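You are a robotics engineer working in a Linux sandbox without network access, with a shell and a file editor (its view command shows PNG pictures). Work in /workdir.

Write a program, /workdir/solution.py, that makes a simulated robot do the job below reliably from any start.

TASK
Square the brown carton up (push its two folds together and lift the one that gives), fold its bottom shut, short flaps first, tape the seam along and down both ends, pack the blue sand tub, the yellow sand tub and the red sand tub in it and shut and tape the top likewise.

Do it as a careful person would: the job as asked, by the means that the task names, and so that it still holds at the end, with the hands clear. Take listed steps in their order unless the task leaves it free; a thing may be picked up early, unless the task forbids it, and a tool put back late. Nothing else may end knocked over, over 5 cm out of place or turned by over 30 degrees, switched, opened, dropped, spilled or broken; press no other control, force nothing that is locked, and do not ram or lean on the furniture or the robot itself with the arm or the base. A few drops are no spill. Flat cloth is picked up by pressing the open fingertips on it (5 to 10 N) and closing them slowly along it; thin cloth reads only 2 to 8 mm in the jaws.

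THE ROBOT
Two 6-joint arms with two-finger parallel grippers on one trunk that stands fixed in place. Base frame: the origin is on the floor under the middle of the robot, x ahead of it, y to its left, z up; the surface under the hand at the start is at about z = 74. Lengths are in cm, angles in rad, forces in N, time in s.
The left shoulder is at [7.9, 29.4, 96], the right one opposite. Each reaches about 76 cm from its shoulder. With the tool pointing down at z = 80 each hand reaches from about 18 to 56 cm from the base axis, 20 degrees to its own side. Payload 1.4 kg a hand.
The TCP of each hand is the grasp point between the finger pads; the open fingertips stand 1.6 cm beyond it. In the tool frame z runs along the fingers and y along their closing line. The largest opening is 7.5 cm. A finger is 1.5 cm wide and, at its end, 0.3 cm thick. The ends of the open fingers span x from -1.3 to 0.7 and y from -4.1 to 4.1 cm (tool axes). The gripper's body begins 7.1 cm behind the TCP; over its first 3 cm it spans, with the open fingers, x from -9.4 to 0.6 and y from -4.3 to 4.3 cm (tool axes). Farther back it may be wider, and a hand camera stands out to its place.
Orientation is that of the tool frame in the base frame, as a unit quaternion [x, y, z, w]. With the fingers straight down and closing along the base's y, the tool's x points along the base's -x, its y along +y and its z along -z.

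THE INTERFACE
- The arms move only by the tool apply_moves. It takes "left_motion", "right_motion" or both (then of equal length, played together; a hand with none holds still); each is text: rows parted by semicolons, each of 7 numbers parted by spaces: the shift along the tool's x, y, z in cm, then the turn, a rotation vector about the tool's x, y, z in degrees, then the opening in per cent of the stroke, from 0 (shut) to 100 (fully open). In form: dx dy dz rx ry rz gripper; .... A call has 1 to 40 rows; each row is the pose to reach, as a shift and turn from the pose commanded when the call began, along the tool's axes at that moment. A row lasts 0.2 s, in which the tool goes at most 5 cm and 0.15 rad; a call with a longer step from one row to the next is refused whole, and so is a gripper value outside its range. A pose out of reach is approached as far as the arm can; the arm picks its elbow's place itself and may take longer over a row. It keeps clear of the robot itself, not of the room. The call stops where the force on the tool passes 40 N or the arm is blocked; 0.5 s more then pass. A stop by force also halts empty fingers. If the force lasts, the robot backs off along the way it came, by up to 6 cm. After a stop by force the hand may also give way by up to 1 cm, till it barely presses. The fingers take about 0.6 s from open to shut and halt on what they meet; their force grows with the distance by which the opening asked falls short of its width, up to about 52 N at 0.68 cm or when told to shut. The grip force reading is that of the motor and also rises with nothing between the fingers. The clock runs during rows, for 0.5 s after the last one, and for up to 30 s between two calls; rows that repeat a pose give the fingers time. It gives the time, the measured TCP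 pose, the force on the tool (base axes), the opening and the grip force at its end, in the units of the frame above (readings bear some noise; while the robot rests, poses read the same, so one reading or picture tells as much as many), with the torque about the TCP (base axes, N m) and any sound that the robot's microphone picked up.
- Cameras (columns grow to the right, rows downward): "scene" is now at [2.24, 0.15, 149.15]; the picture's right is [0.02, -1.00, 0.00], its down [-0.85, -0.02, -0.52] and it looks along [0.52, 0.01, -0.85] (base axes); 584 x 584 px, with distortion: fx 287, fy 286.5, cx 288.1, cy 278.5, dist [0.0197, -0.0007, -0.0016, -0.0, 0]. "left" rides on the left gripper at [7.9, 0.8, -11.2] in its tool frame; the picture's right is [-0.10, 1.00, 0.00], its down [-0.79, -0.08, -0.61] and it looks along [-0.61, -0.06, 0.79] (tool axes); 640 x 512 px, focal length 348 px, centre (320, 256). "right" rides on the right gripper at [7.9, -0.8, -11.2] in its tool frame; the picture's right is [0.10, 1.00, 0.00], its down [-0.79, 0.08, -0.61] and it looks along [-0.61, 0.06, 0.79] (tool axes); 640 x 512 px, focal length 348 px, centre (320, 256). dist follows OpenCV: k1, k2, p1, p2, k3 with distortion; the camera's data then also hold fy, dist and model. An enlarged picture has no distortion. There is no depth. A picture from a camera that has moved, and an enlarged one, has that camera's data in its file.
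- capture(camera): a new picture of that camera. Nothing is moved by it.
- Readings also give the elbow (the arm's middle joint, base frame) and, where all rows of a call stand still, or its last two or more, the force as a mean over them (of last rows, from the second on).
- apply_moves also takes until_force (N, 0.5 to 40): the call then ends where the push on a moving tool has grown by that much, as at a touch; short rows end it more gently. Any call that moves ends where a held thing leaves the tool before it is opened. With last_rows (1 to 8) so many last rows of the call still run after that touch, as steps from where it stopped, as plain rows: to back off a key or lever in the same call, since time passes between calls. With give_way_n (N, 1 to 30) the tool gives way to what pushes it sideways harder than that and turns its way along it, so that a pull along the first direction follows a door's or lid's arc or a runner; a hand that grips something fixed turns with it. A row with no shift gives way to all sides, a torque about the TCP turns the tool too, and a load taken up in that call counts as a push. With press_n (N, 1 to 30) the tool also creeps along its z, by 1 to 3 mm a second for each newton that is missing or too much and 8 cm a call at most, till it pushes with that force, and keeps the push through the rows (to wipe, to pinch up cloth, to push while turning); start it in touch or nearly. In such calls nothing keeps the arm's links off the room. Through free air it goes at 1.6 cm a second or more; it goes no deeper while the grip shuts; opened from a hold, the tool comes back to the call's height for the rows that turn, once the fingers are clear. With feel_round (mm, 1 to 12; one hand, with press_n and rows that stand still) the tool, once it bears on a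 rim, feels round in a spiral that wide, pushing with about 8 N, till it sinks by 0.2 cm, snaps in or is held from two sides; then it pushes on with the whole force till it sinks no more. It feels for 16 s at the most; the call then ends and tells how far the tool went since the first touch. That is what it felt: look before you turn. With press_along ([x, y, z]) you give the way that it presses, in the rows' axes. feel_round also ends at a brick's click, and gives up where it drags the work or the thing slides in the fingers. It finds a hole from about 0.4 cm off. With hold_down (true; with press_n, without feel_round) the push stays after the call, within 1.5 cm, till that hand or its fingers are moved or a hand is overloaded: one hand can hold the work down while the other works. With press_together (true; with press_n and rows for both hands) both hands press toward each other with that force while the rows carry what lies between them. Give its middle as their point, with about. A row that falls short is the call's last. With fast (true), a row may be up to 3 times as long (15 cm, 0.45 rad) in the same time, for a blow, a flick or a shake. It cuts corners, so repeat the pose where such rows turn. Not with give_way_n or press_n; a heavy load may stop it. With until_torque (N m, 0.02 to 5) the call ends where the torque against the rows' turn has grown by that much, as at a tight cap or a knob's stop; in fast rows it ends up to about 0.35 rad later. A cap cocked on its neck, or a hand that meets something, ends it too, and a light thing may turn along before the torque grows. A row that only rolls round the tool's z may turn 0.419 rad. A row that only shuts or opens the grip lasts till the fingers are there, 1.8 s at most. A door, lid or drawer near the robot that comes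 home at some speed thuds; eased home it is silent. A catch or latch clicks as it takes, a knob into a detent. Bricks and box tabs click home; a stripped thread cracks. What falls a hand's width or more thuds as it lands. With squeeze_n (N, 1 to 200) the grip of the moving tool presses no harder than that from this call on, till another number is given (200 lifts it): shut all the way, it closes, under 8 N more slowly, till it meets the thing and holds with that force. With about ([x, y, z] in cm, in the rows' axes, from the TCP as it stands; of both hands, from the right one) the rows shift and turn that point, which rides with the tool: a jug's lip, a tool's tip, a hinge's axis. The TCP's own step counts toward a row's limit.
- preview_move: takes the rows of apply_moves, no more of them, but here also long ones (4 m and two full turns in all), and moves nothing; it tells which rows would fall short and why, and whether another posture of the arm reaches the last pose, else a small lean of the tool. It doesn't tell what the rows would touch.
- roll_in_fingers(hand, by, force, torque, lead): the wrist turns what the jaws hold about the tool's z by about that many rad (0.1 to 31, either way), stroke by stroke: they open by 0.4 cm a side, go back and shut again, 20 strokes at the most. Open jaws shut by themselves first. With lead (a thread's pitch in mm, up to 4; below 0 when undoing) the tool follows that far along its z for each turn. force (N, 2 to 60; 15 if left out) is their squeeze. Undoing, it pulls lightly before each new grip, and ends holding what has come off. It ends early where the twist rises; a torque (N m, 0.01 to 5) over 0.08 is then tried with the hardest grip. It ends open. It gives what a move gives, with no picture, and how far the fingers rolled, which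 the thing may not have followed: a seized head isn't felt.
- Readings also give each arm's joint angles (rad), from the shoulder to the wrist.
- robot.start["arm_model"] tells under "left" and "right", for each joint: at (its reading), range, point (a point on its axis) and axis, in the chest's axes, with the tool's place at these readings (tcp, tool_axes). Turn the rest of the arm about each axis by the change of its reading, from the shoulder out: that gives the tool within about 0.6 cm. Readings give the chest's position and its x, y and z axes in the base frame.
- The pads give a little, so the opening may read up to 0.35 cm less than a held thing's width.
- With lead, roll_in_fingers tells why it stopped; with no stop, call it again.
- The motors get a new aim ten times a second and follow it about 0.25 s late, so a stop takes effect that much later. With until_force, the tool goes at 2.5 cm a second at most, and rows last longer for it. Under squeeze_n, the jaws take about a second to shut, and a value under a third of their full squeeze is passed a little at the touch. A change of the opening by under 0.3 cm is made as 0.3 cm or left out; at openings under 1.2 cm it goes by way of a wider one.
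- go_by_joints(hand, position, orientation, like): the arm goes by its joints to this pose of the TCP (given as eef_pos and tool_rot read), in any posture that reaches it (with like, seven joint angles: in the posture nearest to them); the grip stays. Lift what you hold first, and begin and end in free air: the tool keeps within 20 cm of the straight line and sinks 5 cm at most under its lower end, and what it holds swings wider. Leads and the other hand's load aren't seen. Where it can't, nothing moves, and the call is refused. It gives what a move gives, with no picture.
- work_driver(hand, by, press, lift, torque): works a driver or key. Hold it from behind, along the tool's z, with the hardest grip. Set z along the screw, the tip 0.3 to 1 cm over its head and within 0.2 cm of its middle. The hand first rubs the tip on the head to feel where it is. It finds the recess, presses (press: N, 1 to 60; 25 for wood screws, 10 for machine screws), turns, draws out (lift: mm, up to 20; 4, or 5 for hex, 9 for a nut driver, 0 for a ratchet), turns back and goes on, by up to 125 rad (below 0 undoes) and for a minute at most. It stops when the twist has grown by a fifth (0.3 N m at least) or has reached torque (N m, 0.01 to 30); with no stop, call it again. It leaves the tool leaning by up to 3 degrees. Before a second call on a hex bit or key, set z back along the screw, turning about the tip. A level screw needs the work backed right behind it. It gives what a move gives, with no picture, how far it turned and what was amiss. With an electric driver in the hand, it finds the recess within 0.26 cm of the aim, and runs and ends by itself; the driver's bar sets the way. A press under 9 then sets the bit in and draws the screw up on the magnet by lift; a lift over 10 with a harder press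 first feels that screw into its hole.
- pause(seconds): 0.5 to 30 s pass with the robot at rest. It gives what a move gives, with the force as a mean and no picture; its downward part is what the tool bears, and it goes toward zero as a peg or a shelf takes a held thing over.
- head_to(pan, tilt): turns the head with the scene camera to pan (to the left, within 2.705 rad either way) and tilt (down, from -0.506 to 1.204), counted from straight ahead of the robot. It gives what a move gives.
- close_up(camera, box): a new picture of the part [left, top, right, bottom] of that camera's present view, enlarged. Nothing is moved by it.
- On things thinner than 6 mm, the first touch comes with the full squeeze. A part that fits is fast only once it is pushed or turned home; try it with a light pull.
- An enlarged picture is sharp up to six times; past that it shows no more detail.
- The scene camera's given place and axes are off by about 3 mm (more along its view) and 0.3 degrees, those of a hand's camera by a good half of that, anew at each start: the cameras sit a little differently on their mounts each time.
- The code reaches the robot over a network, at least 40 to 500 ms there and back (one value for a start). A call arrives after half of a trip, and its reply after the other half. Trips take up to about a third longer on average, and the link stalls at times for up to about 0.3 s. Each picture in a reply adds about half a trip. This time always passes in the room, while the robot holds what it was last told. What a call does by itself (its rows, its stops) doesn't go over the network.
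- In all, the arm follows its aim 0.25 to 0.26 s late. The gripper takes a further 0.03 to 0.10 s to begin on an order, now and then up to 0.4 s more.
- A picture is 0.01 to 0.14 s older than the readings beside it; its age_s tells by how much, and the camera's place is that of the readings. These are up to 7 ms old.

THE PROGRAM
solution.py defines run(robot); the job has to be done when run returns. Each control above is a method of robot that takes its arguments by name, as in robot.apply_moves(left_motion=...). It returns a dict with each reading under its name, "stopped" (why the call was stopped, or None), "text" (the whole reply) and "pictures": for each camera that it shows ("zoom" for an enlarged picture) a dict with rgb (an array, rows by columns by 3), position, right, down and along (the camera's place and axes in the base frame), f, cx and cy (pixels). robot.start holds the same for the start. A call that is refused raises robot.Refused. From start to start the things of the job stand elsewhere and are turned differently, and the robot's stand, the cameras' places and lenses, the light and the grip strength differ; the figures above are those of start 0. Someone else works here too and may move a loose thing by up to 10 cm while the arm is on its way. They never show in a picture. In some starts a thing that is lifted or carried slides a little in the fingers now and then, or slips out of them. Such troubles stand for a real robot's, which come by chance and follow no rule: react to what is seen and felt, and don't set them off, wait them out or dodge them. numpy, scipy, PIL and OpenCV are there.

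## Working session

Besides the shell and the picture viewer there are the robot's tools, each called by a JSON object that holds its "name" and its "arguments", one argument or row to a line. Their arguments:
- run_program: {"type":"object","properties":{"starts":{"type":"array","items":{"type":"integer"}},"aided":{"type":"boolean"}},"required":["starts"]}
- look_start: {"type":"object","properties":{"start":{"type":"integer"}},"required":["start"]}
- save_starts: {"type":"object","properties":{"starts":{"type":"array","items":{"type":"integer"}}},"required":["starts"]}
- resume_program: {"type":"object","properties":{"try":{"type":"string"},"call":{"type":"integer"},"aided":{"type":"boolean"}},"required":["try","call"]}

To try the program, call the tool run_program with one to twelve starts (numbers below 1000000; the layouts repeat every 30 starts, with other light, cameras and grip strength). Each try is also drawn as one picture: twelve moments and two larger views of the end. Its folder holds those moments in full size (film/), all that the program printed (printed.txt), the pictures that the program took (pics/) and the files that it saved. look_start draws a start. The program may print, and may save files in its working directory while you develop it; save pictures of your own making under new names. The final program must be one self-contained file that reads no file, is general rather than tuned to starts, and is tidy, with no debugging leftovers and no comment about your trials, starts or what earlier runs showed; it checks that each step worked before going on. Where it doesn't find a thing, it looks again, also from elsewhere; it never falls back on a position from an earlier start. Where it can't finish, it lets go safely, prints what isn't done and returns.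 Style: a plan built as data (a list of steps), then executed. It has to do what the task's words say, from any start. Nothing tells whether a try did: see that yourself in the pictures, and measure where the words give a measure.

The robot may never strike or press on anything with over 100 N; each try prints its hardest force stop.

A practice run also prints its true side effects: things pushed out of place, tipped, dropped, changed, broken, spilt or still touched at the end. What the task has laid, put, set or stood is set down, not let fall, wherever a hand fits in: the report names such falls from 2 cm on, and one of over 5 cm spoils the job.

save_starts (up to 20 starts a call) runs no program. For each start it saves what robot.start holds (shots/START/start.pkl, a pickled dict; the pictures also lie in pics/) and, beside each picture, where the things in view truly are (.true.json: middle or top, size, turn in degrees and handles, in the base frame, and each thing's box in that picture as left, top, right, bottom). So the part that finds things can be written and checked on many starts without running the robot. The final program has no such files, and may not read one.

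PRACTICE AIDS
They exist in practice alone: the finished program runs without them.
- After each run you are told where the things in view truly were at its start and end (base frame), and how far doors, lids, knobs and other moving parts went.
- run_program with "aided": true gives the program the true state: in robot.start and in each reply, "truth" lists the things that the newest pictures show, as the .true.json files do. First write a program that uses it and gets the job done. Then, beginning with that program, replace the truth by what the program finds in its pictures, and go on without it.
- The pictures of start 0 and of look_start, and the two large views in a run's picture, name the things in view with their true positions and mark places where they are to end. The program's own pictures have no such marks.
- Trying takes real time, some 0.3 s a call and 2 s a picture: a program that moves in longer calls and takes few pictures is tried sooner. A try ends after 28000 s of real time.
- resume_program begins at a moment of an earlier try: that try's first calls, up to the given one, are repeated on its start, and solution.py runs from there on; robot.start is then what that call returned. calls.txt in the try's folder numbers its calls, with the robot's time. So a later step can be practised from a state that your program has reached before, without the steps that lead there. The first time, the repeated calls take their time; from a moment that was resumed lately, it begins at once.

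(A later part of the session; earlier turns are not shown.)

```bash
cd /workdir && ls && wc -l src/*.py
```

```text
__pycache__
dev
pics
py
runs
shots
solution.py
src
src_066
src_072
start0
tmp
   540 src/a_base.py
    57 src/b_things.py
   212 src/c_see.py
    83 src/c_true.py
   336 src/c_work.py
   398 src/d_carton.py
   107 src/dev.py
   198 src/e_pack.py
   363 src/e_tape.py
   117 src/f_plan.py
    61 src/t_truth.py
     3 src/z_dev.py
  2475 total
```

```bash
cd /workdir && cat src/e_tape.py
```

```text
# ---------------------------------------------------------------- the tape gun

Grasp = namedtuple('Grasp', 'place axes width', defaults=(2.2,))
Grasp.__doc__ = "The TCP and the tool axes in the gun's own axes, and the width between the fingers."


def handle_grasp(tilt, reverse=False, roll=0):
    return Grasp(HANDLE + 2 * abs(sin(roll)) * Z, turn(X, roll) @ frame(vec(sin(tilt), 0, -cos(tilt)), -Y if reverse else Y))


def top_grasps(place, attitude):
    """Grasps from above, across the whole width of a gun that stands on edge."""
    axes = Gun(place, 0, attitude).axes
    return [Grasp(place, axes.T @ lean(azimuth, tilt), 5.4) for tilt in (15, 35, -5, 50, -25, -45) for azimuth in (0, 180)]


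# Only with the hand the other way round can the roller be brought to both ends of the carton.
TAPING = handle_grasp(15, reverse=True)
MOVING = [handle_grasp(tilt) for tilt in range(19, 60, 6)] + [handle_grasp(tilt, reverse=True) for tilt in (15, 25, 5)]
STRETCHING = [handle_grasp(tilt, reverse, roll) for roll in (-18, 18, -30, 30) for tilt in (0, 20) for reverse in (False, True)]
STRETCHING += [handle_grasp(tilt, reverse=True) for tilt in (-10, -25)]
# How a fallen gun is taken, and the attitude in which it is let go to settle a quarter turn nearer to its plate.
RIGHTING = {
    ON_FACE: ([handle_grasp(tilt, reverse, 180) for tilt in (20, 5, -20, 35, 50) for reverse in (False, True)], (3, -98)),
    ON_ROLL: (top_grasps(ROLLER - 0.2 * Z, ON_ROLL), (8, -25)),
    ON_ROLLER: (top_grasps(vec(0, 3, -0.2), ON_ROLLER), (3, 25)),
}


def at_gun(gun, grasp, above=0.0, back=0.0, grip=None):
    R = gun.axes @ grasp.axes
    return Way(gun.at(grasp.place) + above * Z - back * R[:, 2], R, grip)


def opening_for(grasp):
    return min(100, (grasp.width + 3.8) / STROKE * 100)


def hold_gun(job, grasp):
    job.grasp = grasp
    job.rig.right.take(GUN_WEIGHT, (GUN_MIDDLE - grasp.place) @ grasp.axes,
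                       np.c_[(GUN_BALLS[:, :3] - grasp.place) @ grasp.axes, GUN_BALLS[:, 3]], partial(lay_gun, job, job.gun))


def centre_on_handle(job):
    """Where the gun lies, by the place of its handle in the hand's own camera."""
    view, gun = job.rig.look('right'), job.gun
    beside = np.linspace(-4, 4, 41)
    top = gun.at(np.array([[HANDLE + vec(f, l, 0) for l in beside] for f in range(-6, 3)])) + 1.3 * Z
    red = view.sample(Colours(view, job.table).reddish.astype(np.float32), top) > 0.5
    middles = [beside[row].mean() for row in red if 7 < row.sum() < 23]
    log('   HAND gun', red.sum(1), f1(middles))  #DEV
    if len(middles) < 3 or abs(np.median(middles)) > 1.8:
        raise Trouble('the tape gun has been moved')
    return gun._replace(hub=gun.at(np.median(middles) * Y))


def take_gun(job, grasp):
    rig, arm = job.rig, job.rig.right
    arm.point = TCP
    rig.travel(arm, at_gun(job.gun, grasp, 0, 7, opening_for(grasp)))
    gun = centre_on_handle(job) if job.gun.attitude in (ON_PLATE, ON_FACE) else job.gun
    rig.move(right=[at_gun(gun, grasp, 0, 4), at_gun(gun, grasp)], step=2)
    rig.move(right=Way(grip=0), hold=2)
    if not -0.6 < arm.width - grasp.width < 1:
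        raise Trouble('the right hand has missed the tape gun')
    del rig.blocks['gun']
    hold_gun(job, grasp)
    rig.move(right=at_gun(gun, grasp, 4), step=1)


def lay_gun(job, gun):
    """The gun sags in the fingers, so its head lands first; it is let go only when the handle is down too."""
    rig, arm, grasp = job.rig, job.rig.right, job.grasp
    arm.point = TCP
    rig.travel(arm, at_gun(gun, grasp, 5))
    rig.move(right=at_gun(gun, grasp, 0.5), step=1)
    arm.release()
    rig.follow(only=Z, right=[at_gun(gun, grasp)] * 2)
    rig.move(right=Way(arm.at() - 0.3 * Z, grip=opening_for(grasp)), hold=2)
    rig.move(right=at_gun(gun, grasp, 0, 7))
    job.gun = gun
    rig.blocks['gun'] = gun_block(gun)


def drag_gun(job):
    """Press a fingertip on the gun's roll and draw it toward the table's edge, where its handle is within reach."""
    rig, arm, gun = job.rig, job.rig.right, job.gun
    begin = gun.at(-2.6 * Y) + 2.6 * Z
    shift = level(vec(job.edge + 8, job.gun_rest.hub[1] - 3) - gun.hub[:2], 0)
    if gun.attitude not in (ON_PLATE, ON_FACE) or norm(shift) < 3:
        raise Trouble('the tape gun is out of reach')
    arm.point = TIP

    def tip(leaning, share, above=0.0, push=0.0, drag=0.0):
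        at = begin + share * shift
        return Way(at + above * Z, lean(heading(at - arm.points[0]), *leaning), 0, drag * unit(shift) - push * Z)

    leaning = max(GRIPPING_LEANS, key=lambda leaning: arm.ease([tip(leaning, 0, 4), tip(leaning, 0), tip(leaning, 1)]))
    log('   DRAG', leaning, f1(shift))  #DEV
    rig.travel(arm, tip(leaning, 0, 4))
    rig.move(right=[tip(leaning, 0), tip(leaning, 0, 0, 8)], step=0.5)
    rig.follow(only=X + Y, right=[tip(leaning, share, 0, 8, 2) for share in np.linspace(0.1, 1, 10)])
    rig.move(right=[Way(arm.at(), force=NO_PUSH), Way(arm.at() + 4 * Z)])
    rig.blocks['gun'] = gun_block(gun._replace(hub=gun.hub + shift))


def gun_lies_at(job, place):
    gun, place = see_gun(job), getattr(job, place)
    near = norm(gun_block(gun).centre - gun_block(place).centre) < 2.8 and abs(wrap(gun.yaw - place.yaw)) < 12
    return near and gun.attitude == ON_PLATE


def grasp_ease(job, gun, grasp):
    """How well the right hand can take or leave the gun so; not at all where the arm would hit something."""
    arm, ease = job.rig.right, 0.2
    for way in (at_gun(gun, grasp, *offset) for offset in ((0, 0), (5, 0), (0, 7))):
        q, margin = arm.solve(way.p, way.R)
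        balls = arm.balls(q, opening_for(grasp))
        if margin < 0 or any(block.gap(balls).min() < 0 for name, block in job.rig.blocks.items() if name != 'gun'):
            return 0
        ease = min(ease, margin)
    return ease


def next_gun_move(job, place):
    """The grasp and the goal that bring the gun nearest to lying at this place, or None. The grasp leans as the reach demands."""
    gun, rest = job.gun, job.gun_rest
    if gun.attitude == ON_PLATE:
        choices = MOVING, STRETCHING
        goals = [Gun(gun.hub + share * (place.hub - gun.hub), gun.yaw + share * wrap(place.yaw - gun.yaw)) for share in (1, 0.6, 0.4)]
    else:
        *choices, attitude = RIGHTING[gun.attitude]
        goals = [resting_gun(rest.hub + vec(out, -4, 0), rest.yaw + swing, attitude)
                 for swing in sorted(range(-180, 180, 20), key=abs) for out in (0, -5, 5)]
        goals = [goal for goal in goals if job.rig.blocks['carton'].gap(np.c_[goal.at(GUN_BALLS[:, :3]), GUN_BALLS[:, 3]]).min() > 2]
    for grasps in choices:
        takings = [(grasp_ease(job, gun, grasp), grasp) for grasp in grasps]
        for goal in goals:
            eases = [min(ease, grasp_ease(job, goal, grasp)) if ease > 0.1 else 0 for ease, grasp in takings]
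            if max(eases) > 0.1:
                return grasps[np.argmax(eases)], goal


def move_gun(job, place):
    """Lay the gun at a place, in as many stages as it takes."""
    for _ in range(6):
        if gun_lies_at(job, place):
            return
        move = next_gun_move(job, getattr(job, place))
        if move:
            grasp, goal = move
            log('   MOVE', f1(job.gun.axes @ grasp.axes[:, 2] * 57), f1(goal.hub), round(goal.yaw), goal.attitude)  #DEV
            take_gun(job, grasp)
            lay_gun(job, goal)
        else:
            drag_gun(job)
        park(job, 'right')


# ---------------------------------------------------------------- taping

TAIL = 5.0
FAR_TILT = -55
WALL_PUSH, TOP_PUSH = 4.0, 6.0


class Seam:
    """Places for the roller: so far along the seam from its right end, and so high over the shut flaps."""

    def __init__(self, job):
        self.rig, self.arm, self.grasp = job.rig, job.rig.right, job.grasp
        self.s, self.n = job.box.s, job.box.n
        self.corner = job.box.rim + BOARD * Z - END * self.s
        self.arm.point = (ROLLER - self.grasp.place) @ self.grasp.axes

    def way(self, along, up, tilt=0, ahead=0.0, down=0.0):
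        head, left = sin(tilt) * self.s - cos(tilt) * Z, -sin(tilt) * Z - cos(tilt) * self.s
        R = np.column_stack([head, left, np.cross(head, left)]) @ self.grasp.axes
        return Way(self.corner + along * self.s + up * Z, R, 0, ahead * self.s - down * Z)

    def roller(self):
        offset = self.arm.at() - self.corner
        return offset @ self.s, offset[2]

    def go(self, *places, step=1.5):
        DEV['quiet'] = 1  #DEV
        self.rig.move(right=[self.way(*place) for place in places], step=step)
        DEV['quiet'] = 0; log('t%.0f' % DEV['time'], f1(places[-1]), '-> s %.2f z %.2f n %.2f' % (*self.roller(), (self.arm.at() - self.corner) @ self.n), '*%.2f' % DEV['share']['right'] if DEV['share']['right'] < 1 else '', DEV.pop('heard', ''))  #DEV
        if abs((self.arm.at() - self.corner) @ self.n) > 2:
            raise Trouble('the roller has run off the seam')
        return self.roller()

    def confirm_tape(self):
        if 'snap' in self.rig.heard():
            raise Trouble('the tape has torn')


def hold_flaps(job):
    """Press both long flaps shut with the left hand's two fingertips. A push that slants along the fingers spares the soft wrist."""
    rig, arm, box = job.rig, job.rig.left, job.box
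    spot = box.rim + 9 * box.s
    arm.point = TIP_EDGE

    def tips(above, grip, push=0):
        """The more upright the hand, the less it lags; it leans as far as the reach demands."""
        ways = [Way(spot + above * Z, lean(box.yaw - 180, tilt), grip, -push * (Z + 0.3 * box.s)) for tilt in range(39, 66, 2)]
        return max(ways, key=lambda way: arm.ease([way]))

    rig.travel(arm, tips(7, 100))
    confirm_box(job)
    rig.move(left=tips(3.9, 100), step=1.5)
    log('   TILT', round(math.degrees(math.acos(-tips(0.3, 40).R[2, 2]))))  #DEV
    rig.move(left=[tips(3.1, 80, 4), tips(1.9, 54, 9), tips(0.3, 40, 12)], step=1)
    angles()  #DEV
    if (arm.at() - spot)[2] > 1.3:
        raise Trouble('the long flaps do not go shut')
    job.expect(flaps=(90, 90, 90, 90))
    see_box(job)


def see_roller(job):
    """The gun shifts in the fingers, so hold its head beyond the carton's end and measure how it sits."""
    seam = Seam(job)
    job.rig.travel(seam.arm, seam.way(-5.5, -2))
    job.rig.wait(0.5)
    p, R = seam.arm.fk(seam.arm.q)
    view = job.rig.zoom(seam.arm.at() + 5 * Z, 13)
    colours = Colours(view, job.table)
    carton = silhouette(view, carton_shape(job.stance, job.carton)) > 0
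    evidence = evidence_of(colours.orange, carton | ~(colours.orange | colours.table & (colours.light < 0.2)))

    def grasp(values):
        return Grasp(TAPING.place + vec(values[1], 0, values[2]), turn(Y, values[0]) @ TAPING.axes)

    def shape(values):
        place, axes, _ = grasp(values)
        return head_shape(p - R @ axes.T @ place, R @ axes.T)

    values, misfit = fit_outline(view, evidence, shape, [vec(sag, 0, 0) for sag in range(-20, 21, 4)], (2, 0.4, 0.4),
                                 lambda v: 0.01 * (v[1] ** 2 + v[2] ** 2))
    log('   ROLLER', f1(values), 'misfit %.2f' % misfit); dev_overlay('roller', view, evidence, shape(values))  #DEV
    if misfit > 0.35 or abs(values[0]) > 18:
        raise Trouble('the tape gun has slipped in the fingers')
    hold_gun(job, grasp(values))


def stick_to_wall(seam, *heights):
    """Roll up the right end wall through these heights, and press harder at the last till the tape is heard to unroll."""
    for push in (WALL_PUSH, WALL_PUSH + 1, WALL_PUSH + 2):
        for height in heights if push == WALL_PUSH else heights[-1:]:
            if seam.go((seam.roller()[0], height, 0, push), step=1)[0] > 1:
                raise Trouble('the end wall gives way')
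        if 'rip' in seam.rig.heard():
            return True
    return False


def start_strip(seam):
    """Stick the tape to the right end wall, and roll it up over the edge and onto the flaps. Returns where that wall is.

    The push is eased at the edge, or the roller would leap so far that the tape tears.
    """
    seam.go((-4, -TAIL), (-3, -TAIL))
    seam.rig.heard()
    seam.go((-ROLLER_RADIUS - 0.6, -TAIL, 0, 2.5))
    if not stick_to_wall(seam, -TAIL):
        raise Trouble('the tape does not stick to the end wall')
    seam.go((seam.roller()[0], -3.4, 0, WALL_PUSH), step=1)
    seam.rig.heard()
    stick_to_wall(seam, -2, -1.2)
    wall = seam.roller()[0]
    seam.go((wall, -1.1, 0, 1), (wall, 1, 0, 1), (wall + 3, 1.2), step=1)
    along, up = seam.go((wall + 3, 0.5, 0, 0.5, TOP_PUSH))
    if along < wall + 1.3:
        raise Trouble('the roller has not come over the edge')
    seam.go((wall + 8.5, up, 0, 0.5, TOP_PUSH), step=1)
    seam.confirm_tape()
    return wall


def anchor(job):
    """Move the left hand out of the gun's way, and hold the carton down by its far side."""
    rig, arm, box = job.rig, job.rig.left, job.box
    arm.point = TIP
    rig.move(left=[Way(force=NO_PUSH), Way(arm.goal() + 3 * Z + 2 * box.s, None, 0)])
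    spot = box.rim + 6.5 * box.s + 6.2 * box.n
    rig.travel(arm, Way(spot + 3.5 * Z, lean(box.yaw - 221, 68, -35), 0))
    rig.move(left=Way(spot), step=1.5)
    rig.move(left=Way(arm.at(), force=-12 * Z))
    angles()  #DEV


def end_strip(job, seam, first_wall):
    """Roll the tape on over the left edge and down the left end wall, and tip the gun till its blade cuts."""
    rig = job.rig
    begin, top = seam.roller()
    edge = first_wall + ROLLER_RADIUS + 2 * END
    for t in (1 / 3, 2 / 3, 1):
        top = seam.go((begin + t * (edge - 3 - begin), top, t * FAR_TILT, 0.3, TOP_PUSH), step=1)[1]
    rig.zoom(job.box.rim, 20); angles(); gun_truth(job, seam)  #DEV
    for ahead in np.arange(edge - 2.5, edge + 4, 0.5):
        along, up = seam.go((ahead, top, FAR_TILT, 0, 4.5))
        if up < top - 1.3:
            break
    wall = seam.go((along, top - 2.4, FAR_TILT, -2, 1.5))[0]
    wall = seam.go((wall, top - 2.4, FAR_TILT, -WALL_PUSH, 1))[0]
    low = top - ROLLER_RADIUS - TAIL + 0.3
    seam.go((wall, low, FAR_TILT, -WALL_PUSH), step=1)
    rig.zoom(job.box.rim, 20); angles(); gun_truth(job, seam)  #DEV
    seam.confirm_tape()
    for tilt in (-46, -41, -38, -35):
        seam.go((wall, low, tilt, -2.5))
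        if 'snap' in rig.heard():
            break
    seam.go((wall, low, tilt - 5), (wall + 1.5, low, tilt - 5))
    rig.move(left=[Way(force=NO_PUSH), Way(rig.left.goal() + 2 * Z), Way(rig.left.goal() + 3 * Z + 3 * seam.n)])
    park(job, 'left')
    seam.go((wall + 3, low + 1, tilt - 5), (wall + 3, top + 2, tilt - 5))


def tape(job):
    """Shut the long flaps and lay one strip from the right end wall along the seam to the left end wall."""
    see_box(job)
    see_gun(job)
    take_gun(job, TAPING)
    hold_flaps(job)
    see_roller(job)
    seam = Seam(job)
    gun_truth(job, seam)  #DEV
    wall = start_strip(seam)
    anchor(job)
    end_strip(job, seam, wall)
    lay_gun(job, job.gun_rest)
    park(job)


def tape_cover(job):
    """The shares of the seam and of the top of the left end wall that are redder than the board beside them."""
    box = job.box
    view = job.rig.zoom(box.rim, 16)
    colour = log_colour(view)
    redness = colour[..., 0] - colour[..., 2]
    seam = [box.rim + BOARD * Z + along * box.s for along in np.linspace(-10.3, 10.3, 30)]
    tail = [box.rim + END * box.s - down * Z for down in np.linspace(0.6, 5.4, 25)]
    shares = []
    for line, least in ((seam, 0.08), (tail, 0.055)):
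        near, left, right, far = view.sample(redness, np.array([line + aside * box.n for aside in (-5.5, -0.5, 0.5, 5.5)]))
        excess = np.minimum(left, right) - (near + far) / 2
        log('   COVER', np.round(100 * np.percentile(excess, (0, 25, 50, 100))))  #DEV
        shares.append((excess > least).mean())
    return shares


def is_taped(job):
    see_box(job)
    seam, tail = tape_cover(job)
    job.expect(flaps=(90, 90, 90, 90))
    if seam < 0.5:
        see_box(job, scan=(NEAR, FAR))
    return seam > 0.9 and tail > 0.5
```

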